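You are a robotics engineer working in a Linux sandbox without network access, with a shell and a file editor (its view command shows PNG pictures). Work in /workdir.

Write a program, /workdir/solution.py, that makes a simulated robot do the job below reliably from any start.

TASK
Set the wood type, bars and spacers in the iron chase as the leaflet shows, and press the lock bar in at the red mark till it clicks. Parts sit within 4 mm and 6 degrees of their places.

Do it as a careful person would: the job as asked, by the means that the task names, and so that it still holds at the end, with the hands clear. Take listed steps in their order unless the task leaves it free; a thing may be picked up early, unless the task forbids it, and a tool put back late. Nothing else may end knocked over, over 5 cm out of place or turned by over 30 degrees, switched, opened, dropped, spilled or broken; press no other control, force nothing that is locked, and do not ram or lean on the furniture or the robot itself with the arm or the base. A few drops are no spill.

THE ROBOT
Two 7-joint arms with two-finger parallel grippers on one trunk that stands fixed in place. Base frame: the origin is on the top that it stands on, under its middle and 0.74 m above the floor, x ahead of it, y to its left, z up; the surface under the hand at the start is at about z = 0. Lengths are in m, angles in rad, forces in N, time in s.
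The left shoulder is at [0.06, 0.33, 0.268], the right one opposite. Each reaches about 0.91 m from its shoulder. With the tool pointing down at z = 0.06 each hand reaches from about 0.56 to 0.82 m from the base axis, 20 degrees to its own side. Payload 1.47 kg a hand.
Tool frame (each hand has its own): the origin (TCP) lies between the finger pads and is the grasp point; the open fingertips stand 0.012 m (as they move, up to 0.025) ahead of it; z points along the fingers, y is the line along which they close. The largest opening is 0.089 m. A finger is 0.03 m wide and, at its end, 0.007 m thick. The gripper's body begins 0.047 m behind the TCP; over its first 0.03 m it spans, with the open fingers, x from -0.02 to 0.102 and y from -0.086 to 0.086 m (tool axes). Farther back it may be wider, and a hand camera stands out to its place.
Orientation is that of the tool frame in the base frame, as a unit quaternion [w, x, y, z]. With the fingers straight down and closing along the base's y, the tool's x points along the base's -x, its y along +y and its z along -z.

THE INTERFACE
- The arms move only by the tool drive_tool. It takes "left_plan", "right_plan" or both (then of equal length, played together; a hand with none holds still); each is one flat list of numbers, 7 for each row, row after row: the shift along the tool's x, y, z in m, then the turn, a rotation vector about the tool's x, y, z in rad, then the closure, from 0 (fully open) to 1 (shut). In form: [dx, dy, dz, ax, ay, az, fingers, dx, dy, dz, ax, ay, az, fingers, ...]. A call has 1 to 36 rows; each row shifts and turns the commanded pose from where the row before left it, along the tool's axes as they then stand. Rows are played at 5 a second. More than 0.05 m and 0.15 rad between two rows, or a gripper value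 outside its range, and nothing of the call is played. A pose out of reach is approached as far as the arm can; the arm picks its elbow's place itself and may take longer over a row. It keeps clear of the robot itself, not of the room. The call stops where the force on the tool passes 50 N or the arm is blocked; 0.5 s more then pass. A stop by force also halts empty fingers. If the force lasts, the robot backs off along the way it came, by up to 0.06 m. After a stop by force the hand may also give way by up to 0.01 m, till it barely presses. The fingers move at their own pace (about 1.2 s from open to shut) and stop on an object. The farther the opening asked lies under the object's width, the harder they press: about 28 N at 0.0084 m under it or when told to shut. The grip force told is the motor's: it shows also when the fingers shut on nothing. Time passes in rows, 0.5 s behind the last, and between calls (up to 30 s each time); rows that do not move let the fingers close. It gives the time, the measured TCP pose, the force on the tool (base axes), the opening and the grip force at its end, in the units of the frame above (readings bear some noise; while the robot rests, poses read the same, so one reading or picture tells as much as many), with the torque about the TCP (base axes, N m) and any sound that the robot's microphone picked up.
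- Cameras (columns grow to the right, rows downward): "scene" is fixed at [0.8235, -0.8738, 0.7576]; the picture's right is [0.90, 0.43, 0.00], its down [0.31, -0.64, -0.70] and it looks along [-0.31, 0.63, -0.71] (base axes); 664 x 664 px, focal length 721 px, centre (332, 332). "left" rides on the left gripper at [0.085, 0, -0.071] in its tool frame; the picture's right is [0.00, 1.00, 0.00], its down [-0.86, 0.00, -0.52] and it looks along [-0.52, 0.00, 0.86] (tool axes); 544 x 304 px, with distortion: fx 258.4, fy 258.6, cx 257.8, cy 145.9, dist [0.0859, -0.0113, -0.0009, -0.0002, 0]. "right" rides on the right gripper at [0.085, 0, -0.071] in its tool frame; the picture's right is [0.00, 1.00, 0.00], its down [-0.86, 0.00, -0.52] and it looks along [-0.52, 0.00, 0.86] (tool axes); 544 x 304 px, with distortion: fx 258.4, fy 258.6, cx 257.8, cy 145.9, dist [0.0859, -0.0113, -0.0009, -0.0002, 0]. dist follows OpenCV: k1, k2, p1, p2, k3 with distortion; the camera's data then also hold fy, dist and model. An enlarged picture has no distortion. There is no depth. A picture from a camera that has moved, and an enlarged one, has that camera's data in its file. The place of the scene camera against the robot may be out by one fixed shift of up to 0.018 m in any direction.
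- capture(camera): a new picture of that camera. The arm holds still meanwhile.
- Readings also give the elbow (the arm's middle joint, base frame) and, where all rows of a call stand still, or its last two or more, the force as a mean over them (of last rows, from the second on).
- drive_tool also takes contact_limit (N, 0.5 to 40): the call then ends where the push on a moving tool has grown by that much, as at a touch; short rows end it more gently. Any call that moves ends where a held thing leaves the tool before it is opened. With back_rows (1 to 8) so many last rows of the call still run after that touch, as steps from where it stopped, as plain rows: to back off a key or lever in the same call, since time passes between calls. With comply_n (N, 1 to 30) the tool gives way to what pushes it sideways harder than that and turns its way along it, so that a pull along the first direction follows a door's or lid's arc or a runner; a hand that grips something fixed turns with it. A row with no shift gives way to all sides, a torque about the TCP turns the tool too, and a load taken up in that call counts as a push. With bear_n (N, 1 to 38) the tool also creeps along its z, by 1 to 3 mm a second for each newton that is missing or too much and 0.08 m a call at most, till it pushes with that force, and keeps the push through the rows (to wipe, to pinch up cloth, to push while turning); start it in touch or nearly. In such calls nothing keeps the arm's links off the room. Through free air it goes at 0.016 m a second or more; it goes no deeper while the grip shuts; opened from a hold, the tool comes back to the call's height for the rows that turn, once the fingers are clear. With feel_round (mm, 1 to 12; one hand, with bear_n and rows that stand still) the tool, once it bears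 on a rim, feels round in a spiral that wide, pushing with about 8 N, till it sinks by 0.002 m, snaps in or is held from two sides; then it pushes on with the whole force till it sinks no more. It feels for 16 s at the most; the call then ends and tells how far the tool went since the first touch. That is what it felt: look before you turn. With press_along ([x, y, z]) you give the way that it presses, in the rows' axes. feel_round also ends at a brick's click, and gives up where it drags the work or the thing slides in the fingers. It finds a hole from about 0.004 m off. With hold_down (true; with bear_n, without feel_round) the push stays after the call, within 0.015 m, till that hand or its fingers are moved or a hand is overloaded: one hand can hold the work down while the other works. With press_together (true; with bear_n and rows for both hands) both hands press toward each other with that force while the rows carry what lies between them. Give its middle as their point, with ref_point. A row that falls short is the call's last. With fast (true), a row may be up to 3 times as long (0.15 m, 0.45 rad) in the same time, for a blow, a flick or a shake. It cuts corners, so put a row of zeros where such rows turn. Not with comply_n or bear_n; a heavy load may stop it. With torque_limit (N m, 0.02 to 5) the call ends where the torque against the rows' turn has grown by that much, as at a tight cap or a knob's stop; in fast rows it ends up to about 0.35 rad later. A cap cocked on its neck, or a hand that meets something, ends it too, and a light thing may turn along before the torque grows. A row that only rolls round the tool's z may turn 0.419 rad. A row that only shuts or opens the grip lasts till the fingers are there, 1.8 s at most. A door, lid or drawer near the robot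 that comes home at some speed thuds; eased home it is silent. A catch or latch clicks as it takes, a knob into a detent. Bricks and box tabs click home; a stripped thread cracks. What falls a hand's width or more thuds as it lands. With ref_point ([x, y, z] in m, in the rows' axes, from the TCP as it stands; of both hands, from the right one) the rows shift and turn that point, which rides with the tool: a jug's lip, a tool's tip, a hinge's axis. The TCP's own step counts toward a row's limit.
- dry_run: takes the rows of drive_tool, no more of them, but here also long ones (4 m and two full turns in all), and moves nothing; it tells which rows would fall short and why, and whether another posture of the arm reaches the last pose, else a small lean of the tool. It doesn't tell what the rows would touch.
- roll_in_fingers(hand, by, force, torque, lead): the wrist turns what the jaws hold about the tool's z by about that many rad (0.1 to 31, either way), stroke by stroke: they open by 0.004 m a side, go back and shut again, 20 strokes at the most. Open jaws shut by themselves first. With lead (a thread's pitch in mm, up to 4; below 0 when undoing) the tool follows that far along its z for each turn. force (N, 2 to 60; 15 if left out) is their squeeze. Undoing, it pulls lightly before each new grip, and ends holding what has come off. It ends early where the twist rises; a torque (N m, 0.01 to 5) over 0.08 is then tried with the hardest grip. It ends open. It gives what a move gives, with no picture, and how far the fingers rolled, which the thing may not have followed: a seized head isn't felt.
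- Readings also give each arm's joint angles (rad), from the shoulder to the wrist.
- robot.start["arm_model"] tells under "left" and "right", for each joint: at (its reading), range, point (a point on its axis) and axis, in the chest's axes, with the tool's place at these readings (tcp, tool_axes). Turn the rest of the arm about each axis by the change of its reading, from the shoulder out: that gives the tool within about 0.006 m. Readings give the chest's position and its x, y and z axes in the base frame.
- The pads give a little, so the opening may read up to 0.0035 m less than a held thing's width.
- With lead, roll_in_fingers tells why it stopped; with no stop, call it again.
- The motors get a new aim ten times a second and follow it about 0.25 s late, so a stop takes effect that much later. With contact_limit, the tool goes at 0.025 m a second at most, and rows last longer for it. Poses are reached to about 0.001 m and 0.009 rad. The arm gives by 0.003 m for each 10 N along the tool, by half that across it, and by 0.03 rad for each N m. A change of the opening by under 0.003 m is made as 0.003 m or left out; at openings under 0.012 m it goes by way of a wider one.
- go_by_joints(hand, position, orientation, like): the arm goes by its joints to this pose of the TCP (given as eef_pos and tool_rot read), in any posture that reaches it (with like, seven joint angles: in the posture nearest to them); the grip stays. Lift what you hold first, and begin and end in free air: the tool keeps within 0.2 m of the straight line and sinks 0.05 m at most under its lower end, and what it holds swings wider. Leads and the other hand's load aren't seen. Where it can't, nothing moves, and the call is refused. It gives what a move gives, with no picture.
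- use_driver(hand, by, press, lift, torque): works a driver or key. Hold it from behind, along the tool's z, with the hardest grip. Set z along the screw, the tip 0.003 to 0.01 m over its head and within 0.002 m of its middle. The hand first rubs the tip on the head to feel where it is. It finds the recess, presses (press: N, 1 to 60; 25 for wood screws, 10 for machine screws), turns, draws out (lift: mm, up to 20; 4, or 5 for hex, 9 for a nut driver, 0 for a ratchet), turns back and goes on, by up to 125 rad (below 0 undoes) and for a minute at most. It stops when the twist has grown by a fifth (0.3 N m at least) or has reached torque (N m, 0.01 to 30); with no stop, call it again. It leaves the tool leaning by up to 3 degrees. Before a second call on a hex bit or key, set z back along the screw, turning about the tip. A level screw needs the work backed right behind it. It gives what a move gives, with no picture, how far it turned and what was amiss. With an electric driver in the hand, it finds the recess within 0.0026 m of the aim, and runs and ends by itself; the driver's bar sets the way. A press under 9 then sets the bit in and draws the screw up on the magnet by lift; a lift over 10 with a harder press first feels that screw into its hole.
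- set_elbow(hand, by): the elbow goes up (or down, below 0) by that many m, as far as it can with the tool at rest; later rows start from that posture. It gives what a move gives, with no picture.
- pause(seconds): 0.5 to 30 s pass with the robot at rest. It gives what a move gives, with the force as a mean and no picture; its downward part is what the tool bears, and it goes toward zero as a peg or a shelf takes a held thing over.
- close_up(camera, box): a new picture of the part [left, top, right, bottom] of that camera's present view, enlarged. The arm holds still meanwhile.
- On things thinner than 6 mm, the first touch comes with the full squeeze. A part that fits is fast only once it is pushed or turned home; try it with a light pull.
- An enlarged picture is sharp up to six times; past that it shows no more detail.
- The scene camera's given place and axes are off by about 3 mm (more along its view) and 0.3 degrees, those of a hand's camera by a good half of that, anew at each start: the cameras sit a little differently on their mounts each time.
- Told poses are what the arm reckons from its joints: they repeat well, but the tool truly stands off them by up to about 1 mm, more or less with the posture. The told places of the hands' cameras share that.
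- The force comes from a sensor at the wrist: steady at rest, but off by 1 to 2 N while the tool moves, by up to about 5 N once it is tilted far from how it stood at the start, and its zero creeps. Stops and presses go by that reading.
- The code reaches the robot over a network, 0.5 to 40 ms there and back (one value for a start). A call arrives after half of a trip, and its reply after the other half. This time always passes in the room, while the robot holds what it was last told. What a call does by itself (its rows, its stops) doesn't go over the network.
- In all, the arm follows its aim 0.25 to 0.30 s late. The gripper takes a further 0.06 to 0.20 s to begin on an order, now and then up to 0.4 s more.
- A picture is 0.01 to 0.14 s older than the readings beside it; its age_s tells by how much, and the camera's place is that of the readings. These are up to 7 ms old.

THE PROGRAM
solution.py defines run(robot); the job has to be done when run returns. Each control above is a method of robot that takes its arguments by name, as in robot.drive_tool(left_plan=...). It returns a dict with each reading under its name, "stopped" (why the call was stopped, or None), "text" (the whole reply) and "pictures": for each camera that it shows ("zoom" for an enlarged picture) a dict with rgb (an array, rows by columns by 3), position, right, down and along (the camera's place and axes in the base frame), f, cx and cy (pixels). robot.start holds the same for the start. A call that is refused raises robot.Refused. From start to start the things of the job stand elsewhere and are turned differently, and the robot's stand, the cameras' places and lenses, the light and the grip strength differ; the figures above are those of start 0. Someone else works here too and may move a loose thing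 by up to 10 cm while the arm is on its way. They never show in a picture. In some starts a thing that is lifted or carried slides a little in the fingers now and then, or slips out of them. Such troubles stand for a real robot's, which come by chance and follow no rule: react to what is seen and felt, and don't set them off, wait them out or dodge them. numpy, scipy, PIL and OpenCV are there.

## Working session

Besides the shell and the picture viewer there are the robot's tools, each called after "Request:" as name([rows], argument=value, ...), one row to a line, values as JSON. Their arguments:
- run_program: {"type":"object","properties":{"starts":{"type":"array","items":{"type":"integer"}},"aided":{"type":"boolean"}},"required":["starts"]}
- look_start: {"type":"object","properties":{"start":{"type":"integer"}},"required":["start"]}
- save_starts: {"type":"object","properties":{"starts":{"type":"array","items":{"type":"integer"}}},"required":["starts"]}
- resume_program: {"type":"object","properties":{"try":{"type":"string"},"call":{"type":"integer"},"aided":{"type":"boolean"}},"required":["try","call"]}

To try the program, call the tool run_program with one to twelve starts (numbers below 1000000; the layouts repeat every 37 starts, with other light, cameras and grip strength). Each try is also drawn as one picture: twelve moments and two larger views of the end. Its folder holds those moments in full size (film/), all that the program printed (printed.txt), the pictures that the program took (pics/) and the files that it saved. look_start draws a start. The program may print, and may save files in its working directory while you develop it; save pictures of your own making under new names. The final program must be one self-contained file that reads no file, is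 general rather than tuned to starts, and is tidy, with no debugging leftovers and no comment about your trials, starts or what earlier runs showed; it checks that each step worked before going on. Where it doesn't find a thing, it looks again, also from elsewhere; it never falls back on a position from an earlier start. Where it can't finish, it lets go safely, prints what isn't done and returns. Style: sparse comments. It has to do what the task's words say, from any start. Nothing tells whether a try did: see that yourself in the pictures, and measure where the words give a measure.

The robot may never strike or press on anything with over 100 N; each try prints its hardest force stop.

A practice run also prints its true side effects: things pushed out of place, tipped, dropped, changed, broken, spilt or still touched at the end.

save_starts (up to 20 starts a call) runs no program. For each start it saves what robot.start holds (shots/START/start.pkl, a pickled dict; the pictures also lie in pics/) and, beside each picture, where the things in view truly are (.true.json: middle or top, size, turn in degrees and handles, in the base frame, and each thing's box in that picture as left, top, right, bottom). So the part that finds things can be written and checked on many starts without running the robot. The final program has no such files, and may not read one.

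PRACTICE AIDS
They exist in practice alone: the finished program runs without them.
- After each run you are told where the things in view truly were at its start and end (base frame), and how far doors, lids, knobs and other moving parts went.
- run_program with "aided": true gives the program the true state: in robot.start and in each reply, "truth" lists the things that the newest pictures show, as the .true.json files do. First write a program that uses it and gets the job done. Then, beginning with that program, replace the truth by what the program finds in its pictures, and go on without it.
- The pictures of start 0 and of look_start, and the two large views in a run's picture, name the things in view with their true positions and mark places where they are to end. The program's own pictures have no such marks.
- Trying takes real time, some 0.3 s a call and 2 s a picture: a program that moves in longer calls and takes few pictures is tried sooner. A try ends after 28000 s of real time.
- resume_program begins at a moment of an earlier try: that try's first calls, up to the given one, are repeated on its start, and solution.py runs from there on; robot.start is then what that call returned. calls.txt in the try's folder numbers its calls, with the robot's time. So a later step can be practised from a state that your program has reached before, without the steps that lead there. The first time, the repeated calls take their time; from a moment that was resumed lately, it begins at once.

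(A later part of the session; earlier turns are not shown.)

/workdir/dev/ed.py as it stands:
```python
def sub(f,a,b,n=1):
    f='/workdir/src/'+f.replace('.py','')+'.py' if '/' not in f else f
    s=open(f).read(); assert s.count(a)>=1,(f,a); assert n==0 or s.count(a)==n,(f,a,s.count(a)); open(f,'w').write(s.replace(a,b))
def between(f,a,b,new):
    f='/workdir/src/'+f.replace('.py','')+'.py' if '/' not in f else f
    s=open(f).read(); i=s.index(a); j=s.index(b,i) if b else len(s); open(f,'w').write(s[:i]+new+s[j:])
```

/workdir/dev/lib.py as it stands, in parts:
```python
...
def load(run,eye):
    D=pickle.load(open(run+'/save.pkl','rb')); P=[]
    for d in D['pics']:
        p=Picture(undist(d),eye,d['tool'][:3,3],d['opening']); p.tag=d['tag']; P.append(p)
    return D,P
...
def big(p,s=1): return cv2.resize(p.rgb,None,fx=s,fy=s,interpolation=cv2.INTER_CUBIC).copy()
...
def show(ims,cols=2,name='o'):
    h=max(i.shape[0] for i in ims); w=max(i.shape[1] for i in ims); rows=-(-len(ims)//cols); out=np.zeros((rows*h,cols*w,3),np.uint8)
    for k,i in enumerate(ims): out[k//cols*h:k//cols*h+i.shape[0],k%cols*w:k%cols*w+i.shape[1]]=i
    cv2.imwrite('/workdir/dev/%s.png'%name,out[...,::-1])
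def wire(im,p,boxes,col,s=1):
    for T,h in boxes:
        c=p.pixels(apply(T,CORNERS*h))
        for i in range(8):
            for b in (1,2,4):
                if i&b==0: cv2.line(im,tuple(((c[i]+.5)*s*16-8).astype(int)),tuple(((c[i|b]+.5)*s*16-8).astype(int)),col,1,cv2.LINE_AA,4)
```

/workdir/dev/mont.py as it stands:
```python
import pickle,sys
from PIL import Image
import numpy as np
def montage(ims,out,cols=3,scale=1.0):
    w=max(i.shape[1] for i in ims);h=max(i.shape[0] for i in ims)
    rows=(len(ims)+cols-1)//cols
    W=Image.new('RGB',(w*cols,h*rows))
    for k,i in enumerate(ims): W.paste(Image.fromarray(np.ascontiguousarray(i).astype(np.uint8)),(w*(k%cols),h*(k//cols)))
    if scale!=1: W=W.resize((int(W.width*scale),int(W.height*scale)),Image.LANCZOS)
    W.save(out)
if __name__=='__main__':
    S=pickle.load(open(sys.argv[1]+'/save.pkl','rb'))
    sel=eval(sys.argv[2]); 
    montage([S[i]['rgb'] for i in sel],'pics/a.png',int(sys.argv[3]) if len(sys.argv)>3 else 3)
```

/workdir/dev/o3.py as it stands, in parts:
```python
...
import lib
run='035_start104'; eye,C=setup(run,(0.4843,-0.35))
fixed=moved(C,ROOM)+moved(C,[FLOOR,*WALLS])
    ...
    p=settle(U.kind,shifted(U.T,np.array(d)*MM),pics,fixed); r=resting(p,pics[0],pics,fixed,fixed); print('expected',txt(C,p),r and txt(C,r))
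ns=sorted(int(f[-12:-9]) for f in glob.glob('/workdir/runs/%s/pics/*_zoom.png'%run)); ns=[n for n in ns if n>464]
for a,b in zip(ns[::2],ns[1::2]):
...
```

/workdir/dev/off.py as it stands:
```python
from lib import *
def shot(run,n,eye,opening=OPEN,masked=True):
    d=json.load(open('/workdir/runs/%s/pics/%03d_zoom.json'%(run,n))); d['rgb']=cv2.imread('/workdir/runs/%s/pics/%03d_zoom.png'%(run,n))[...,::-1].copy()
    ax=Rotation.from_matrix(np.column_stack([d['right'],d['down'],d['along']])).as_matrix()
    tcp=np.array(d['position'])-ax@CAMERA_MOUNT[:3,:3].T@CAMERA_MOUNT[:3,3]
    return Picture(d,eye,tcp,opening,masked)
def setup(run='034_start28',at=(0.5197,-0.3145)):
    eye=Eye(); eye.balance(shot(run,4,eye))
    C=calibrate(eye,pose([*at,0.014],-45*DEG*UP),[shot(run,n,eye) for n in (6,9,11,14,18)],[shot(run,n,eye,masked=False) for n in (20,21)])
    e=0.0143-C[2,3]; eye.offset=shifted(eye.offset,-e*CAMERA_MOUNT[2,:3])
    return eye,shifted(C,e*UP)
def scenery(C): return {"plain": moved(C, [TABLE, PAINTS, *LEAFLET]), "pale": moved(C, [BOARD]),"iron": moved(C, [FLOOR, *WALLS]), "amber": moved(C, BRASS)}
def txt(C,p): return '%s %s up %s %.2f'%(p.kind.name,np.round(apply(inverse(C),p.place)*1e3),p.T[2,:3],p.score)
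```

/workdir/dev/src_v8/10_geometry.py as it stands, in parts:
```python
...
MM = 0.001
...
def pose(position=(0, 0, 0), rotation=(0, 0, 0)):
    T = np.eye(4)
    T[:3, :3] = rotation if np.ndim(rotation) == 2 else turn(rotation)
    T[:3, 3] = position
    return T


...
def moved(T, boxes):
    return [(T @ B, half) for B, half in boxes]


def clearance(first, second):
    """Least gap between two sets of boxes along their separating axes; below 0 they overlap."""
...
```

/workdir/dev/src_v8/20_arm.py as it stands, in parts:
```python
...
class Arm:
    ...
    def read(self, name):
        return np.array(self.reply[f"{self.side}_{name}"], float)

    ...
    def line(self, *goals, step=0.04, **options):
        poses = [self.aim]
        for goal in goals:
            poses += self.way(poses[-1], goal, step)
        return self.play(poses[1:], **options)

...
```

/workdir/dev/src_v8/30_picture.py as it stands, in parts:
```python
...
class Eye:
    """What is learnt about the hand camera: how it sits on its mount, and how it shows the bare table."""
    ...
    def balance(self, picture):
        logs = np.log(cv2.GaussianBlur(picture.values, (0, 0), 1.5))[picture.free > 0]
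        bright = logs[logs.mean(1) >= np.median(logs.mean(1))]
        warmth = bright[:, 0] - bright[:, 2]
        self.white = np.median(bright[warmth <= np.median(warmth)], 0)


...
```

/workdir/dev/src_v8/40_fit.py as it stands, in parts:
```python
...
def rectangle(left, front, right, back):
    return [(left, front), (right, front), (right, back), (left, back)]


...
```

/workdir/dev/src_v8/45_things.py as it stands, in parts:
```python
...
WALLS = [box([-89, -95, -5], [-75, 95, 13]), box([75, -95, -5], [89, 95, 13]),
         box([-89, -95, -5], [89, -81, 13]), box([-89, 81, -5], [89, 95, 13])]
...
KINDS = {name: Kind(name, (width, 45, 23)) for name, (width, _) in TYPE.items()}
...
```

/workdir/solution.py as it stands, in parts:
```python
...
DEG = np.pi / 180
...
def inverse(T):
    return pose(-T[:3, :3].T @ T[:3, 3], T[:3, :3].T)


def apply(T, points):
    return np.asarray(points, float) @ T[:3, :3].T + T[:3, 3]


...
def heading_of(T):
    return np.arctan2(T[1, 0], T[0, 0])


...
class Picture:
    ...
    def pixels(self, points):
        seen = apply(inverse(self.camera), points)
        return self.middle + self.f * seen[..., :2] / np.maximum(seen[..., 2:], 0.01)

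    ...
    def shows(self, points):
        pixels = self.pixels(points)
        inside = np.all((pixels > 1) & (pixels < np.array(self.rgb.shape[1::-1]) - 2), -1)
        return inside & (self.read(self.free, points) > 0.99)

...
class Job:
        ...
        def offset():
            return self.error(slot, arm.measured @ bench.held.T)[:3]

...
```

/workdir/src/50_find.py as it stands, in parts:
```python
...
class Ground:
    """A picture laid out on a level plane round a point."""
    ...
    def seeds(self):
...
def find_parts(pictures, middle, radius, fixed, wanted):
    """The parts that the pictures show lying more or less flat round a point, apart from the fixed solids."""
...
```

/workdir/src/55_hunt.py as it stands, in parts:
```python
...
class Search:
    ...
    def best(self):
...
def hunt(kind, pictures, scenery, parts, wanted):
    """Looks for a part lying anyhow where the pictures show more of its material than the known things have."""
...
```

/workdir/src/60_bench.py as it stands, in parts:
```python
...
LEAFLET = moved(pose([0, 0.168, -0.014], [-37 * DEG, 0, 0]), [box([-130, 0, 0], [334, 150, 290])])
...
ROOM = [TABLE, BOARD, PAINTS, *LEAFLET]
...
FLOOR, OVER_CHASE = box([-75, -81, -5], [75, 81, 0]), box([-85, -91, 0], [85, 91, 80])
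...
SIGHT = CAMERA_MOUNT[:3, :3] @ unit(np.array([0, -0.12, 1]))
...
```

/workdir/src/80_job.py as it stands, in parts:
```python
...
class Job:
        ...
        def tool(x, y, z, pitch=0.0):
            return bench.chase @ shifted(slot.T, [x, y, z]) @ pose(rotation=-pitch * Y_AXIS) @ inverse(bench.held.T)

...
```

Request:
run_program(starts=[32,33,34,36,301,312])

```text
start 32: the program ran to its end; ended at 865 s after 530 calls; force stops 0; side effects: none; picture: runs/038_start32/film.png
truly, at the start (base frame, m): furniture bar middle [0.315, -0.148, 0.018], turned 129.0 degrees; blank spacer middle [0.709, -0.351, 0.018], turned -47.0 degrees; poster letter o middle [0.875, -0.465, 0.021], turned 18.0 degrees; poster letter p middle [0.433, -0.167, 0.021], turned -143.0 degrees; poster letter e middle [0.387, -0.029, 0.021], turned -47.0 degrees; poster letter n middle [0.767, -0.532, 0.021], turned -44.0 degrees; blank spacer middle [0.678, -0.438, 0.018], turned -54.0 degrees; furniture bar middle [0.656, -0.503, 0.018], turned -45.0 degrees; poster letter s middle [0.483, -0.125, 0.021], turned -47.0 degrees; poster letter t middle [0.651, -0.371, 0.021], turned -137.0 degrees; poster letter u middle [0.302, -0.037, 0.021], turned -2.0 degrees; poster letter d middle [0.75, -0.388, 0.021], turned -125.0 degrees; poster letter i middle [0.332, -0.083, 0.021], turned -45.0 degrees; poster letter o middle [0.418, -0.094, 0.021], turned 53.0 degrees; furniture bar middle [0.302, -0.234, 0.018], turned -39.0 degrees; lock bar middle [0.62, -0.54, 0.02], turned -45.0 degrees
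truly, at the end (base frame, m): furniture bar middle [0.484, -0.35, 0.023], turned -45.0 degrees; blank spacer middle [0.504, -0.24, 0.023], turned 135.0 degrees; poster letter o middle [0.463, -0.285, 0.026], turned 135.0 degrees; poster letter p middle [0.557, -0.293, 0.026], turned -45.0 degrees; poster letter e middle [0.539, -0.275, 0.026], turned -45.0 degrees; poster letter n middle [0.521, -0.257, 0.026], turned 135.0 degrees; blank spacer middle [0.593, -0.329, 0.023], turned -45.0 degrees; furniture bar middle [0.528, -0.307, 0.023], turned -45.0 degrees; poster letter s middle [0.548, -0.37, 0.026], turned -45.0 degrees; poster letter t middle [0.529, -0.352, 0.026], turned -45.0 degrees; poster letter u middle [0.511, -0.333, 0.026], turned -45.0 degrees; poster letter d middle [0.492, -0.314, 0.026], turned -45.0 degrees; poster letter i middle [0.477, -0.3, 0.026], turned -45.0 degrees; poster letter o middle [0.576, -0.312, 0.026], turned -45.0 degrees; furniture bar middle [0.571, -0.263, 0.023], turned -45.0 degrees; lock bar middle [0.47, -0.364, 0.025], turned -45.0 degrees
The forme is set and the lock bar has clicked.

start 33: the program ran to its end; ended at 1079 s after 647 calls; force stops 0; side effects: none; picture: runs/038_start33/film.png
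truly, at the start (base frame, m): furniture bar middle [0.331, -0.249, 0.018], turned -45.0 degrees; blank spacer middle [0.684, -0.422, 0.018], turned 85.0 degrees; poster letter o middle [0.805, -0.518, 0.021], turned -53.0 degrees; poster letter p middle [0.431, -0.294, 0.021], turned -146.0 degrees; poster letter e middle [0.311, -0.047, 0.021], turned 81.0 degrees; poster letter n middle [0.783, -0.586, 0.021], turned 152.0 degrees; blank spacer middle [0.703, -0.525, 0.018], turned -39.0 degrees; furniture bar middle [0.656, -0.574, 0.018], turned -45.0 degrees; poster letter s middle [0.483, -0.196, 0.021], turned -47.0 degrees; poster letter t middle [0.655, -0.477, 0.021], turned -45.0 degrees; poster letter u middle [0.39, -0.11, 0.021], turned -112.0 degrees; poster letter d middle [0.757, -0.47, 0.021], turned -42.0 degrees; poster letter i middle [0.319, -0.148, 0.021], turned 74.0 degrees; poster letter o middle [0.404, -0.22, 0.021], turned -27.0 degrees; furniture bar middle [0.295, -0.285, 0.018], turned -45.0 degrees; lock bar middle [0.631, -0.624, 0.02], turned 142.0 degrees
truly, at the end (base frame, m): furniture bar middle [0.571, -0.334, 0.023], turned -45.0 degrees; blank spacer middle [0.504, -0.311, 0.023], turned 135.0 degrees; poster letter o middle [0.462, -0.356, 0.026], turned -45.0 degrees; poster letter p middle [0.557, -0.363, 0.026], turned -45.0 degrees; poster letter e middle [0.539, -0.345, 0.026], turned -45.0 degrees; poster letter n middle [0.521, -0.328, 0.026], turned 135.0 degrees; blank spacer middle [0.593, -0.399, 0.023], turned 135.0 degrees; furniture bar middle [0.484, -0.421, 0.023], turned -45.0 degrees; poster letter s middle [0.548, -0.442, 0.026], turned -45.0 degrees; poster letter t middle [0.529, -0.423, 0.026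], turned -45.0 degrees; poster letter u middle [0.511, -0.405, 0.026], turned -45.0 degrees; poster letter d middle [0.492, -0.386, 0.026], turned -45.0 degrees; poster letter i middle [0.478, -0.371, 0.026], turned 135.0 degrees; poster letter o middle [0.576, -0.382, 0.026], turned 135.0 degrees; furniture bar middle [0.527, -0.378, 0.023], turned -45.0 degrees; lock bar middle [0.47, -0.435, 0.025], turned 135.0 degrees
Setback: a move was cut short (stopped in row 8 (right hand): the held thing left the tool; the commanded pose is now the measured one).
Setback: a move was cut short (stopped in row 13 (right hand): the held thing left the tool; the commanded pose is now the measured one).
The forme is set and the lock bar has clicked.

start 34: the program ran to its end; ended at 931 s after 572 calls; force stops 0; side effects: none; picture: runs/038_start34/film.png
truly, at the start (base frame, m): furniture bar middle [0.321, -0.143, 0.018], turned -44.0 degrees; blank spacer middle [0.688, -0.342, 0.018], turned 90.0 degrees; poster letter o middle [0.805, -0.448, 0.021], turned -53.0 degrees; poster letter p middle [0.434, -0.198, 0.021], turned -29.0 degrees; poster letter e middle [0.316, -0.022, 0.021], turned -99.0 degrees; poster letter n middle [0.777, -0.524, 0.021], turned 80.0 degrees; blank spacer middle [0.706, -0.441, 0.018], turned 17.0 degrees; furniture bar middle [0.656, -0.503, 0.018], turned -45.0 degrees; poster letter s middle [0.489, -0.147, 0.021], turned 121.0 degrees; poster letter t middle [0.628, -0.388, 0.021], turned 163.0 degrees; poster letter u middle [0.432, -0.046, 0.021], turned -59.0 degrees; poster letter d middle [0.757, -0.4, 0.021], turned -42.0 degrees; poster letter i middle [0.332, -0.083, 0.021], turned -45.0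 degrees; poster letter o middle [0.391, -0.139, 0.021], turned -40.0 degrees; furniture bar middle [0.292, -0.264, 0.017], turned 154.0 degrees; lock bar middle [0.583, -0.559, 0.018], turned 154.0 degrees
truly, at the end (base frame, m): furniture bar middle [0.528, -0.307, 0.023], turned 135.0 degrees; blank spacer middle [0.504, -0.24, 0.023], turned 136.0 degrees; poster letter o middle [0.462, -0.286, 0.026], turned 135.0 degrees; poster letter p middle [0.557, -0.293, 0.026], turned -45.0 degrees; poster letter e middle [0.54, -0.275, 0.026], turned -45.0 degrees; poster letter n middle [0.522, -0.257, 0.026], turned -45.0 degrees; blank spacer middle [0.594, -0.329, 0.023], turned -45.0 degrees; furniture bar middle [0.571, -0.263, 0.023], turned -45.0 degrees; poster letter s middle [0.549, -0.371, 0.026], turned -45.0 degrees; poster letter t middle [0.53, -0.352, 0.026], turned -45.0 degrees; poster letter u middle [0.511, -0.334, 0.026], turned -45.0 degrees; poster letter d middle [0.492, -0.315, 0.026], turned -45.0 degrees; poster letter i middle [0.477, -0.3, 0.026], turned -45.0 degrees; poster letter o middle [0.577, -0.312, 0.026], turned -45.0 degrees; furniture bar middle [0.484, -0.35, 0.023], turned 135.0 degrees; lock bar middle [0.47, -0.364, 0.025], turned 135.0 degrees
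Setback: a move was cut short (stopped in row 7 (right hand): the held thing left the tool; the commanded pose is now the measured one).
The forme is set and the lock bar has clicked.

start 36: the program ran to its end; ended at 923 s after 437 calls; force stops 0; side effects: none; picture: runs/038_start36/film.png
truly, at the start (base frame, m): furniture bar middle [0.331, -0.249, 0.018], turned -45.0 degrees; blank spacer middle [0.692, -0.395, 0.018], turned 144.0 degrees; poster letter o middle [0.877, -0.516, 0.018], turned 148.0 degrees; poster letter p middle [0.41, -0.249, 0.021], turned -59.0 degrees; poster letter e middle [0.384, -0.078, 0.021], turned -48.0 degrees; poster letter n middle [0.756, -0.609, 0.021], turned 124.0 degrees; blank spacer middle [0.725, -0.523, 0.018], turned -167.0 degrees; furniture bar middle [0.656, -0.574, 0.018], turned -45.0 degrees; poster letter s middle [0.483, -0.196, 0.021], turned -47.0 degrees; poster letter t middle [0.655, -0.477, 0.021], turned -45.0 degrees; poster letter u middle [0.435, -0.148, 0.021], turned -41.0 degrees; poster letter d middle [0.757, -0.47, 0.021], turned -42.0 degrees; poster letter i middle [0.321, -0.065, 0.021], turned 103.0 degrees; poster letter o middle [0.368, -0.214, 0.021], turned -37.0 degrees; furniture bar middle [0.295, -0.285, 0.018], turned -45.0 degrees; lock bar middle [0.597, -0.605, 0.02], turned -65.0 degrees
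truly, at the end (base frame, m): furniture bar middle [0.571, -0.334, 0.023], turned -45.0 degrees; blank spacer middle [0.504, -0.31, 0.023], turned -45.0 degrees; poster letter o middle [0.877, -0.516, 0.018], turned 148.0 degrees; poster letter p middle [0.557, -0.364, 0.026], turned -45.0 degrees; poster letter e middle [0.539, -0.346, 0.026], turned -45.0 degrees; poster letter n middle [0.521, -0.328, 0.026], turned 135.0 degrees; blank spacer middle [0.593, -0.4, 0.023], turned -45.0 degrees; furniture bar middle [0.527, -0.378, 0.023], turned 135.0 degrees; poster letter s middle [0.483, -0.196, 0.021], turned -47.0 degrees; poster letter t middle [0.655, -0.477, 0.021], turned -45.0 degrees; poster letter u middle [0.435, -0.148, 0.021], turned -41.0 degrees; poster letter d middle [0.757, -0.47, 0.021], turned -42.0 degrees; poster letter i middle [0.321, -0.065, 0.021], turned 103.0 degrees; poster letter o middle [0.576, -0.383, 0.026], turned -45.0 degrees; furniture bar middle [0.295, -0.285, 0.018], turned -45.0 degrees; lock bar middle [0.597, -0.605, 0.02], turned -65.0 degrees
Stopped: no O was found.
Not done: the O (part 9) is not in its place; the I (part 10) is not in its place; the D (part 11) is not in its place; the U (part 12) is not in its place; the T (part 13) is not in its place; the S (part 14) is not in its place; the bar (part 15) is not in its place; the lock (part 16) is not in its place; the lock bar has not clicked.

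start 301: the program ran to its end; ended at 846 s after 528 calls; force stops 0; side effects: none; picture: runs/038_start301/film.png
truly, at the start (base frame, m): furniture bar middle [0.331, -0.178, 0.018], turned -45.0 degrees; blank spacer middle [0.709, -0.351, 0.018], turned -47.0 degrees; poster letter o middle [0.818, -0.496, 0.021], turned -49.0 degrees; poster letter p middle [0.429, -0.169, 0.021], turned 161.0 degrees; poster letter e middle [0.374, -0.056, 0.021], turned 117.0 degrees; poster letter n middle [0.788, -0.592, 0.021], turned -80.0 degrees; blank spacer middle [0.706, -0.475, 0.018], turned -19.0 degrees; furniture bar middle [0.656, -0.503, 0.018], turned -45.0 degrees; poster letter s middle [0.485, -0.099, 0.021], turned 142.0 degrees; poster letter t middle [0.655, -0.406, 0.021], turned -45.0 degrees; poster letter u middle [0.435, -0.077, 0.021], turned -41.0 degrees; poster letter d middle [0.757, -0.4, 0.021], turned -42.0 degrees; poster letter i middle [0.32, -0.112, 0.021], turned 38.0 degrees; poster letter o middle [0.38, -0.132, 0.021], turned -45.0 degrees; furniture bar middle [0.257, -0.216, 0.018], turned -38.0 degrees; lock bar middle [0.599, -0.552, 0.02], turned 102.0 degrees
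truly, at the end (base frame, m): furniture bar middle [0.528, -0.307, 0.023], turned -45.0 degrees; blank spacer middle [0.504, -0.24, 0.023], turned 135.0 degrees; poster letter o middle [0.463, -0.285, 0.026], turned -45.0 degrees; poster letter p middle [0.557, -0.293, 0.026], turned -45.0 degrees; poster letter e middle [0.539, -0.275, 0.026], turned -45.0 degrees; poster letter n middle [0.521, -0.257, 0.026], turned 135.0 degrees; blank spacer middle [0.593, -0.329, 0.023], turned -45.0 degrees; furniture bar middle [0.571, -0.264, 0.023], turned -45.0 degrees; poster letter s middle [0.548, -0.37, 0.026], turned -45.0 degrees; poster letter t middle [0.529, -0.351, 0.026], turned -45.0 degrees; poster letter u middle [0.511, -0.333, 0.026], turned -45.0 degrees; poster letter d middle [0.492, -0.314, 0.026], turned -45.0 degrees; poster letter i middle [0.477, -0.3, 0.026], turned -45.0 degrees; poster letter o middle [0.576, -0.312, 0.026], turned -45.0 degrees; furniture bar middle [0.485, -0.35, 0.023], turned 135.0 degrees; lock bar middle [0.47, -0.364, 0.025], turned 135.0 degrees
The forme is set and the lock bar has clicked.

start 312: the program ran to its end; ended at 988 s after 590 calls; force stops 0; side effects: none; picture: runs/038_start312/film.png
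truly, at the start (base frame, m): furniture bar middle [0.296, -0.214, 0.018], turned -45.0 degrees; blank spacer middle [0.663, -0.363, 0.018], turned -136.0 degrees; poster letter o middle [0.827, -0.493, 0.021], turned -58.0 degrees; poster letter p middle [0.404, -0.231, 0.021], turned -99.0 degrees; poster letter e middle [0.351, -0.064, 0.021], turned -47.0 degrees; poster letter n middle [0.775, -0.56, 0.021], turned -17.0 degrees; blank spacer middle [0.668, -0.489, 0.018], turned -39.0 degrees; furniture bar middle [0.621, -0.539, 0.018], turned -45.0 degrees; poster letter s middle [0.47, -0.182, 0.021], turned 116.0 degrees; poster letter t middle [0.592, -0.439, 0.021], turned -110.0 degrees; poster letter u middle [0.225, -0.023, 0.013], turned 173.0 degrees; poster letter d middle [0.717, -0.443, 0.021], turned 159.0 degrees; poster letter i middle [0.235, -0.108, 0.021], turned 40.0 degrees; poster letter o middle [0.357, -0.177, 0.021], turned -101.0 degrees; furniture bar middle [0.257, -0.285, 0.018], turned -60.0 degrees; lock bar middle [0.585, -0.575, 0.02], turned -45.0 degrees
truly, at the end (base frame, m): furniture bar middle [0.492, -0.342, 0.023], turned -45.0 degrees; blank spacer middle [0.469, -0.275, 0.023], turned 135.0 degrees; poster letter o middle [0.427, -0.321, 0.026], turned -45.0 degrees; poster letter p middle [0.522, -0.328, 0.026], turned -45.0 degrees; poster letter e middle [0.504, -0.31, 0.026], turned -45.0 degrees; poster letter n middle [0.486, -0.292, 0.026], turned -45.0 degrees; blank spacer middle [0.558, -0.364, 0.023], turned -45.0 degrees; furniture bar middle [0.536, -0.299, 0.023], turned -45.0 degrees; poster letter s middle [0.512, -0.405, 0.026], turned -45.0 degrees; poster letter t middle [0.494, -0.387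, 0.026], turned -45.0 degrees; poster letter u middle [0.476, -0.369, 0.026], turned -45.0 degrees; poster letter d middle [0.457, -0.349, 0.026], turned -45.0 degrees; poster letter i middle [0.441, -0.336, 0.026], turned -45.0 degrees; poster letter o middle [0.541, -0.347, 0.026], turned 135.0 degrees; furniture bar middle [0.448, -0.386, 0.023], turned -45.0 degrees; lock bar middle [0.435, -0.399, 0.025], turned -45.0 degrees
Setback: a move was cut short (stopped in row 7 (right hand): the held thing left the tool; the commanded pose is now the measured one).
The forme is set and the lock bar has clicked.
```

```bash
cd /workdir/dev; md5sum ../solution.py; cat > o4.py <<'EOF'
from off import *
run='038_start36'; eye,C=setup(run,(0.5197,-0.385)); print(C[:3,3]*1e3,heading_of(C)/DEG,eye.offset[:3,3]*1e3,eye.white)
O=np.array([0.877,-0.516,0.018]); print('O in chase frame',apply(inverse(C),O)*1e3)
ns=sorted(int(f[-12:-9]) for f in glob.glob('/workdir/runs/%s/pics/*_zoom.png'%run)); ims=[]; L=[]
for n in ns:
    p=shot(run,n,eye)
    if p.shows(O[None])[0] and np.linalg.norm(p.origin-O)<0.45:
        u=p.pixels(O); L.append((n,int(np.linalg.norm(p.origin-O)*1e3)))
        M=np.array([[3,0,120-3*u[0]],[0,3,100-3*u[1]]]); im=cv2.warpAffine(p.rgb,M,(240,200),flags=cv2.INTER_CUBIC); cv2.putText(im,str(n),(3,18),0,0.7,(255,255,0),2); ims.append(im)
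print(L); show(ims[:32],8)
EOF
OMP_NUM_THREADS=1 python3 o4.py
```

```text
207e332d73a90885d5c54685ccf871c1  ../solution.py
[ 520.35 -385.87   14.3 ] -45.002663100610135 [-1.81 -1.58  0.72] [5.56 5.56 5.56]
O in chase frame [344.2  160.19   3.7 ]
[(31, 286), (33, 350), (92, 231), (133, 307), (135, 243), (339, 385), (380, 319), (404, 379), (408, 226), (410, 228), (412, 227), (414, 227), (417, 302), (419, 375), (439, 439), (445, 322), (451, 288), (453, 354), (472, 387), (474, 305)]
```

View /workdir/dev/o.png

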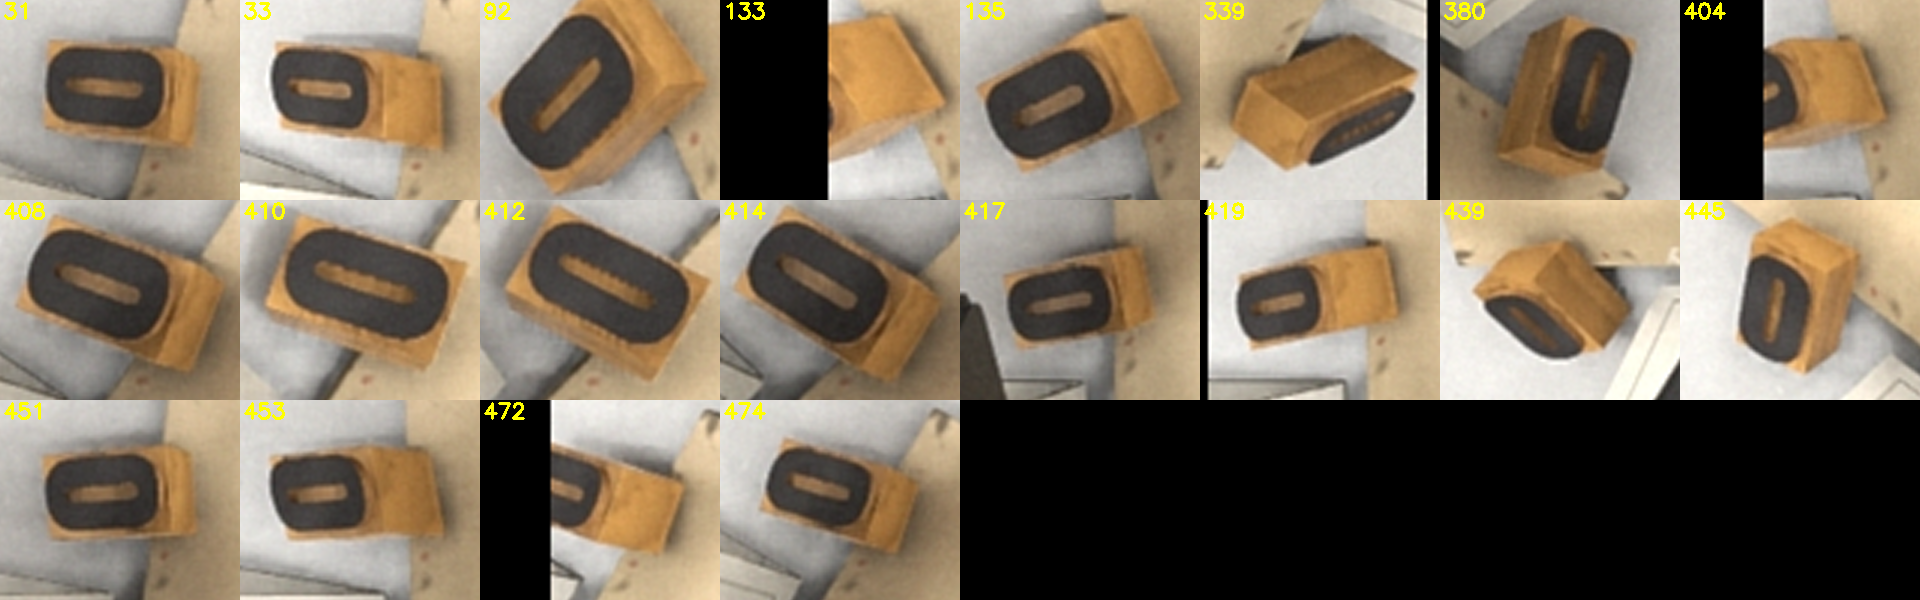

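```bash
cd /workdir/dev; cat > o5.py <<'EOF'
from off import *
import lib
run='038_start36'; eye,C=setup(run,(0.5197,-0.385)); O=np.array([0.877,-0.516,0.018])
fixed=moved(C,ROOM)+moved(C,[FLOOR,*WALLS]); ims=[]
_r=lib.resting
def r(part,*a):
    x=_r(part,*a)
    if np.linalg.norm(part.place-O)<0.03: print('     claim',txt(C,part),'clear',np.round([clearance(part.solids,[s])*1e3 for s in fixed[:len(ROOM)]],1),'->',x and txt(C,x)); CL.append(part)
    return x
lib.resting=r
for ns,dist in (((31,33),.29),((408,410,412,414),.22),((417,419),.29),((451,453),.29)):
    pics=[shot(run,n,eye) for n in ns]; CL=[]
    t=np.mean([p.origin for p in pics[:2]],0)+dist*pics[0].tool[:3,:3]@SIGHT; middle=np.r_[t[:2],C[2,3]+15*MM]
    wanted=lambda x:(apply(inverse(C),x)[...,1]<0.18)&(np.abs(x-middle).max(-1)<dist)
    print(ns,np.round(apply(inverse(C),t)*1e3),'seeds',[(s[1],round(float(s[0]),2),np.round(apply(inverse(C),s[2][:3,3])*1e3)) for p in pics for s in Ground(p,middle,dist,wanted).seeds() if np.linalg.norm(s[2][:3,3]-O)<0.04])
    found=find_parts(pics,middle,dist,fixed,wanted); print('  found',[txt(C,p) for p in found if np.linalg.norm(p.place-O)<0.04])
    h=hunt(KINDS['O'],pics,scenery(C),[p for p in found if p.score>0.62],wanted); print('  hunt',h and txt(C,h))
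    if len(ns)==4 or ns[0]==31:
      for p in pics[:2]:
        im=big(p,2)
        for q in CL: wire(im,p,q.solids,(255,0,0),2)
        if h: wire(im,p,h.solids,(0,255,0),2)
        wire(im,p,moved(C,LEAFLET),(0,0,255),2); ims.append(im[:,:900])
show(ims,2)
EOF
OMP_NUM_THREADS=1 python3 o5.py
```

```text
(31, 33) [321.  18.  -0.] seeds [('O', 0.64, array([346., 165.,  15.])), ('P', 0.54, array([345., 172.,  15.])), ('P', 0.54, array([348., 158.,  15.]))]
     claim O [346. 160.   5.] up [0.04 0.3  0.95] 0.90 clear [  1.1   0.5 102.3  -5.3] -> None
     claim O [346. 162.   7.] up [0.03 0.19 0.98] 0.69 clear [  5.6   2.5 101.3  -5.5] -> None
     claim O [346. 160.   4.] up [-0.04 -0.13  0.99] 0.76 clear [  2.8  -1.9 103.5  -6.2] -> None
  found []
  hunt None
(408, 410, 412, 414) [350. 166.   3.] seeds [('O', 0.62, array([346., 164.,  15.])), ('O', 0.73, array([347., 163.,  15.])), ('O', 0.73, array([347., 163.,  15.])), ('O', 0.57, array([344., 166.,  15.])), ('I', 0.46, array([317., 150.,  15.]))]
     claim O [346. 161.   6.] up [0.06 0.28 0.96] 0.91 clear [  1.9   1.6 101.5  -5.7] -> None
     claim O [346. 161.   6.] up [0.06 0.28 0.96] 0.91 clear [  1.9   1.6 101.5  -5.7] -> None
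     claim O [346. 161.   6.] up [0.06 0.28 0.96] 0.91 clear [  1.9   1.6 101.5  -5.7] -> None
     claim O [346. 161.   6.] up [0.06 0.28 0.96] 0.91 clear [  1.9   1.6 101.5  -5.7] -> None
     claim spacer [367. 144.  10.] up [-0.08  1.   -0.01] 0.48 clear [  1.1  -7.8 133.3  23.7] -> None
     claim spacer [359. 151.  22.] up [ 0.01  1.   -0.07] 0.52 clear [ 13.    4.3 127.6  17.6] -> None
  found []
  hunt None
(417, 419) [432.   2.   1.] seeds [('O', 0.54, array([346., 162.,  15.])), ('P', 0.54, array([347., 158.,  15.])), ('P', 0.54, array([346., 173.,  15.]))]
     claim O [346. 160.   3.] up [-0.06 -0.07  1.  ] 0.76 clear [  3.6  -3.1 104.   -6.5] -> None
     claim O [345. 161.   5.] up [0.06 0.29 0.96] 0.89 clear [  0.7   0.6 101.8  -5.9] -> None
     claim P [345. 168.  12.] up [ 0.08 -0.11  0.99] 0.60 clear [10.7  1.7 96.8 -6.6] -> None
  found []
  hunt O [228. 108.   6.] up [-0.  0.  1.] 0.57
(451, 453) [322.  16.   0.] seeds [('O', 0.61, array([346., 165.,  15.])), ('I', 0.47, array([317., 151.,  15.])), ('P', 0.54, array([344., 172.,  15.])), ('P', 0.53, array([347., 158.,  15.]))]
     claim O [346. 161.   5.] up [0.04 0.29 0.96] 0.90 clear [  1.1   0.6 101.9  -5.7] -> None
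     claim O [345. 166.  10.] up [ 0.02 -0.08  1.  ] 0.61 clear [10.3  1.3 97.9 -6.9] -> None
     claim O [346. 162.   1.] up [-0.05 -0.04  1.  ] 0.77 clear [  2.   -5.6 102.7  -7. ] -> None
  found []
  hunt None
```

View /workdir/dev/o.png

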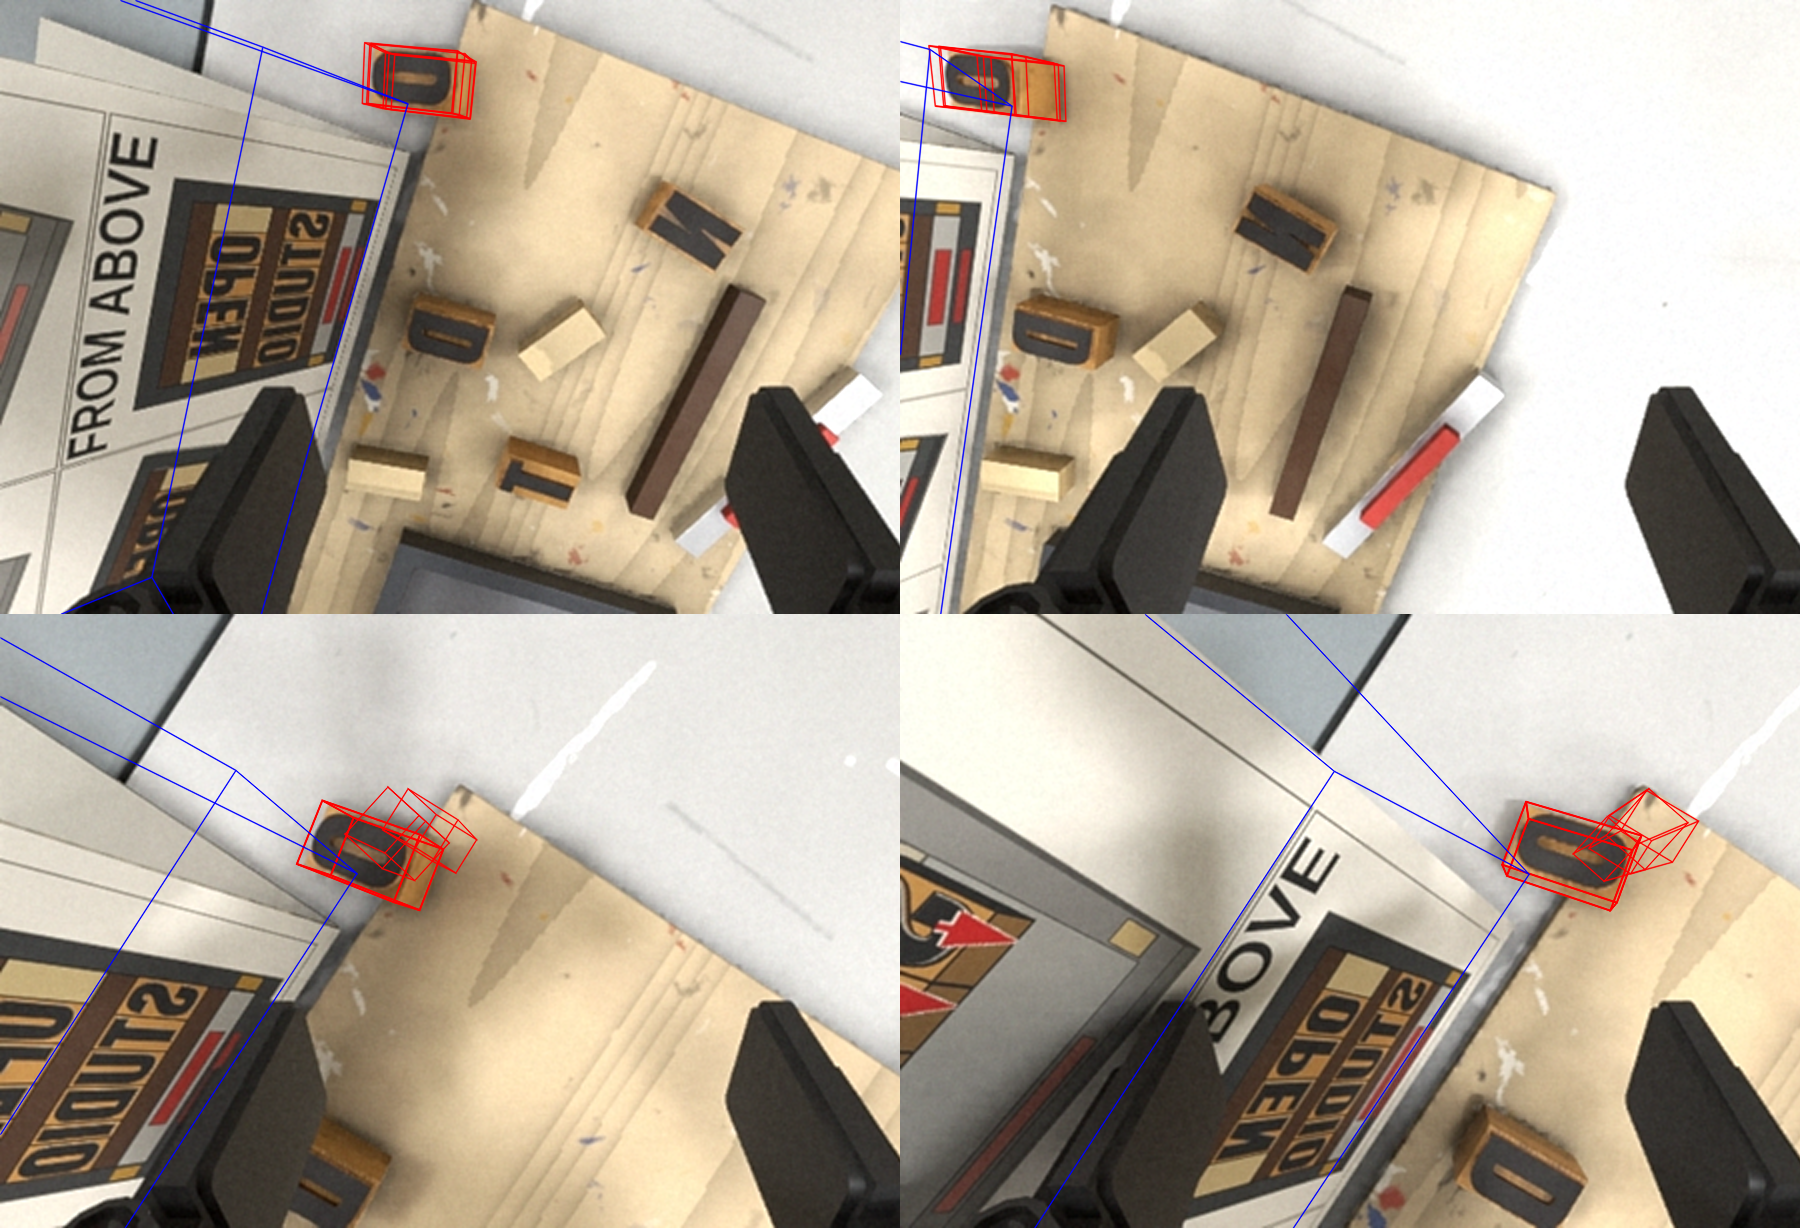

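```bash
cd /workdir/dev; python3 - <<'EOF'
import glob,json,numpy as np
seen=set(); names=set()
for d in sorted(glob.glob('/workdir/shots/*'),key=lambda s:int(s.split('/')[-1])):
    T={}
    for f in glob.glob(d+'/pics/*.true.json'):
        j=json.load(open(f)); j=j if isinstance(j,list) else j.get('things',j)
        for t in j: T[t['name']]=t
    names|=set(T)
    if 'iron chase' not in T: continue
    c=T['iron chase']; a=np.radians(c['yaw']); R=np.array([[np.cos(a),-np.sin(a),0],[np.sin(a),np.cos(a),0],[0,0,1]])
    s=' | '.join('%s %s size %s yaw %s'%(n[:14],np.round(R.T@(np.array(t['centre'])-c['centre'])*1e3),np.round(np.array(t.get('size',0))*1e3),t.get('yaw',0)-c['yaw']) for n,t in sorted(T.items()) if any(w in n for w in ('leaflet','easel','stand','board','card','sheet')))
    print(d.split('/')[-1],s[:330])
print(sorted(names))
EOF
grep -n "LEAFLET\|self.fixed\|bench.fixed" ../src/*.py
```

```text
10 
16 
['blank spacer', 'furniture bar', 'iron chase', 'lock bar', 'poster letter d', 'poster letter e', 'poster letter i', 'poster letter n', 'poster letter o', 'poster letter p', 'poster letter s', 'poster letter t', 'poster letter u']
../src/60_bench.py:7:LEAFLET = moved(pose([0, 0.168, -0.014], [-37 * DEG, 0, 0]), [box([-130, 0, 0], [334, 150, 290])])
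../src/60_bench.py:9:ROOM = [TABLE, BOARD, PAINTS, *LEAFLET]
../src/60_bench.py:37:        return {"plain": moved(self.room, [TABLE, PAINTS, *LEAFLET]), "pale": moved(self.room, [BOARD]),
../src/60_bench.py:41:        return self.fixed + solids_of(part for part in [*self.loose, *self.set.values()] if part is not but)
../src/60_bench.py:225:        fixed = self.fixed + solids_of(self.set.values())
../src/80_job.py:443:        others = near(part.place, bench.fixed + solids_of(x for x in bench.set.values() if x is not part), 0.11)
```

```bash
cd /workdir/dev; cat > o6.py <<'EOF'
from off import *
runs=[('038_start36',(0.5197,-0.385)),('038_start32',(0.5197,-0.3145)),('038_start33',(0.5197,-0.385)),('038_start34',(0.5197,-0.3145)),('038_start301',(0.5197,-0.3145)),('038_start312',(0.4843,-0.35)),('035_start104',(0.4843,-0.35)),('035_start100',(0.5197,-0.3145))]
ims=[]
for run,at in runs:
    eye,C=setup(run,at); F=C@pose([0,0.168,-0.014],[-37*DEG,0,0])
    ns=sorted(int(f[-12:-9]) for f in glob.glob('/workdir/runs/%s/pics/*_zoom.png'%run)); P=[shot(run,n,eye) for n in ns if n<50 and n not in (20,21)]
    xs=np.arange(-200,400,1.0); zs=np.arange(330,-30,-1.0); X,Z=np.meshgrid(xs,zs); pts=apply(F,np.dstack([X,0*X,Z]).reshape(-1,3)*MM).reshape(*X.shape,3)
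    out=np.zeros((*X.shape,3),np.uint8); best=np.zeros(X.shape)
    for p in P:
        ray=p.origin-pts; q=p.shows(pts)*np.maximum(ray@-F[:3,1],0)/np.sum(ray**2,2)
        m=q>best; out[m]=p.read(p.rgb,pts)[m]; best[m]=q[m]
    for x in range(-150,400,50): cv2.line(out,(x+200,345),(x+200,360),(255,0,0),1); cv2.putText(out,str(x),(x+188,342),0,0.35,(255,0,0),1)
    cv2.rectangle(out,(70,40),(534,330),(0,0,255),1); cv2.putText(out,run,(3,14),0,0.5,(0,160,0),2); ims.append(out)
show(ims,3)
EOF
OMP_NUM_THREADS=1 python3 o6.py
```

```text
Traceback (most recent call last):
  File "/workdir/dev/o6.py", line 5, in <module>
    eye,C=setup(run,at); F=C@pose([0,0.168,-0.014],[-37*DEG,0,0])
          ~~~~~^^^^^^^^
  File "/workdir/dev/off.py", line 9, in setup
    C=calibrate(eye,pose([*at,0.014],-45*DEG*UP),[shot(run,n,eye) for n in (6,9,11,14,18)],[shot(run,n,eye,masked=False) for n in (20,21)])
                                                  ~~~~^^^^^^^^^^^
  File "/workdir/dev/off.py", line 3, in shot
    d=json.load(open('/workdir/runs/%s/pics/%03d_zoom.json'%(run,n))); d['rgb']=cv2.imread('/workdir/runs/%s/pics/%03d_zoom.png'%(run,n))[...,::-1].copy()
                ~~~~^^^^^^^^^^^^^^^^^^^^^^^^^^^^^^^^^^^^^^^^^^^^^^^^
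FileNotFoundError: [Errno 2] No such file or directory: '/workdir/runs/038_start32/pics/018_zoom.json'
```

View /workdir/dev/o.png

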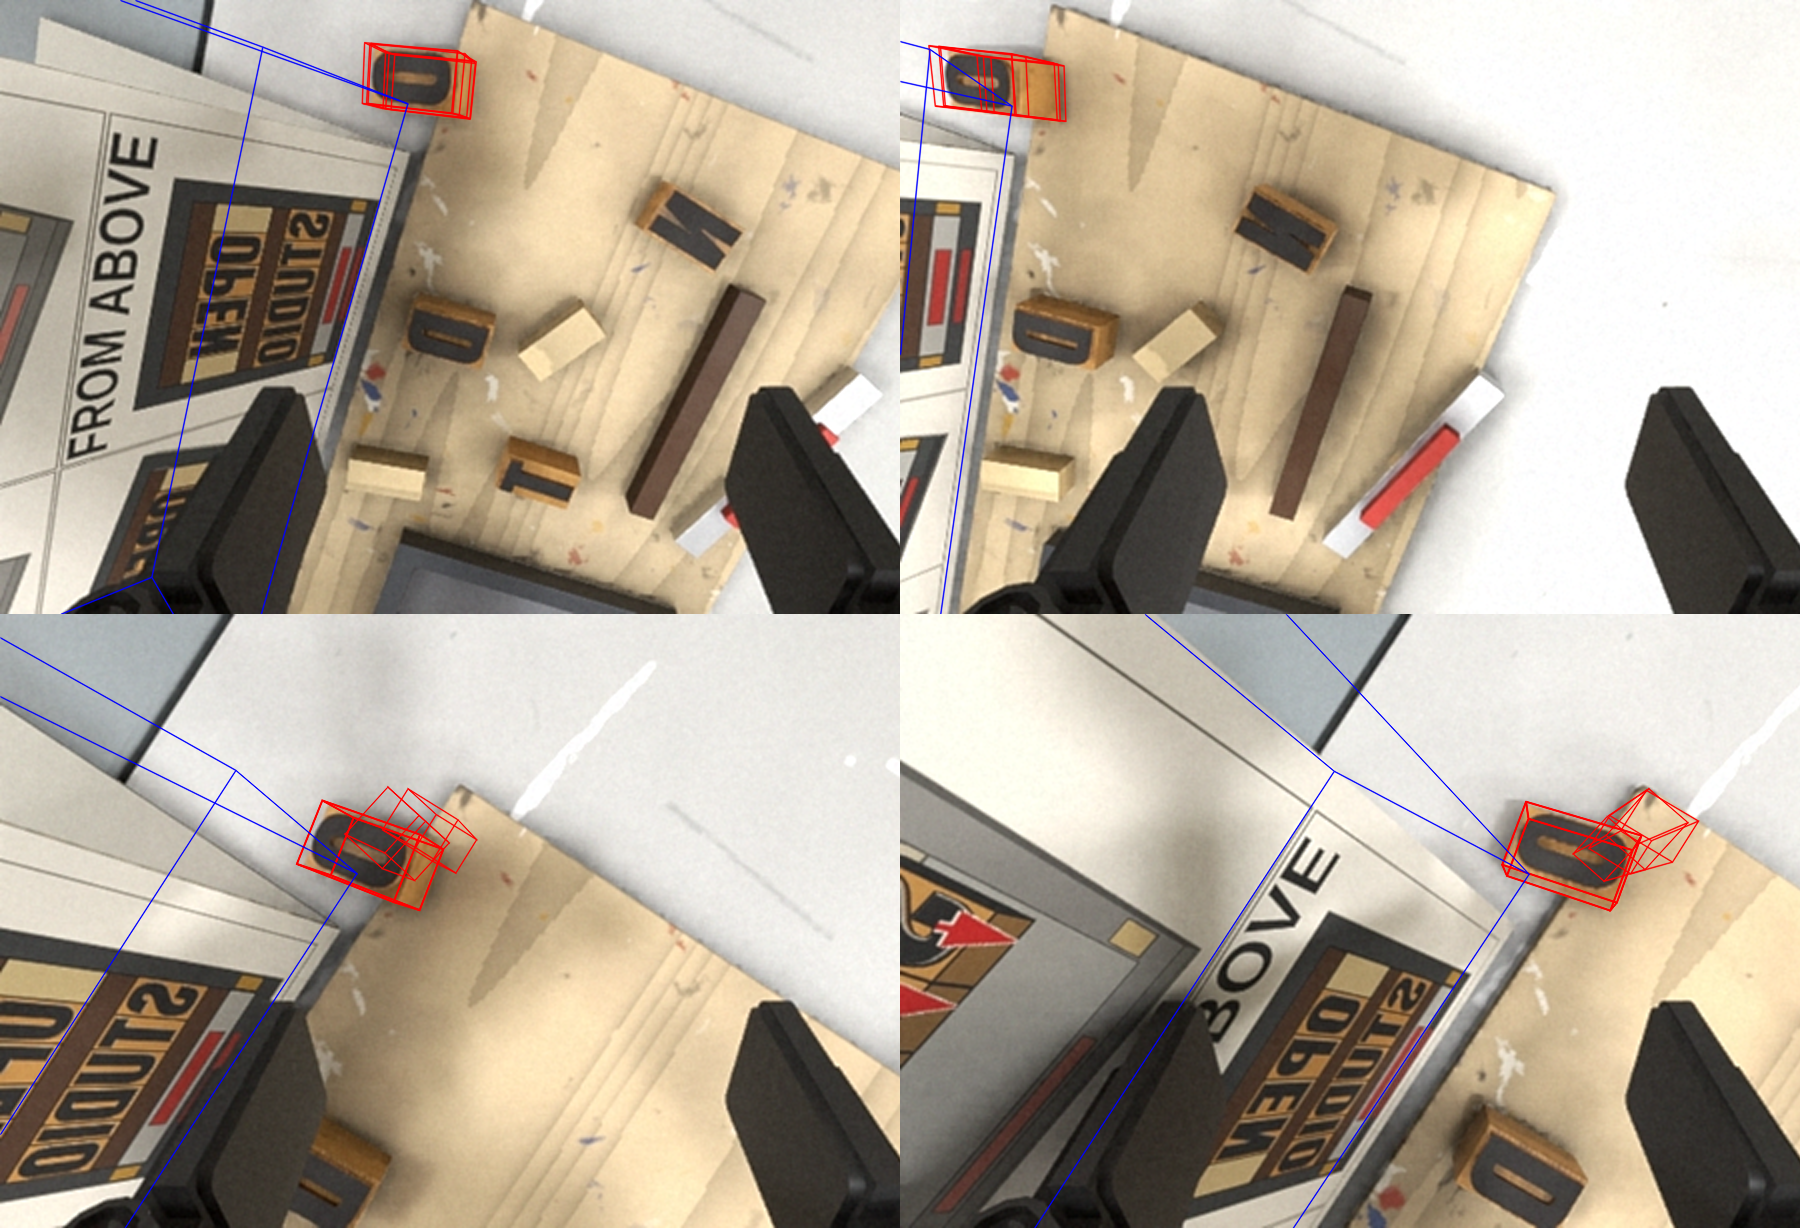

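```bash
cd /workdir/dev; python3 - <<'EOF'
from ed import *
sub('/workdir/dev/off.py',"""    eye=Eye(); eye.balance(shot(run,4,eye))
""","""    ns=sorted(int(f[-12:-9]) for f in glob.glob('/workdir/runs/%s/pics/*_zoom.png'%run)); k=next(i for i in range(9) if ns[i+1]==ns[i]+1)
    eye=Eye(); eye.balance(shot(run,ns[0],eye))
""")
sub('/workdir/dev/off.py','for n in (6,9,11,14,18)]','for n in ns[1:k]]')
sub('/workdir/dev/off.py','for n in (20,21)]','for n in ns[k:k+2]]')
sub('/workdir/dev/o6.py','n not in (20,21)','n+1 not in ns and n-1 not in ns')
EOF
OMP_NUM_THREADS=1 python3 o6.py && cp o.png o2.png
```

```text
(no output)
```

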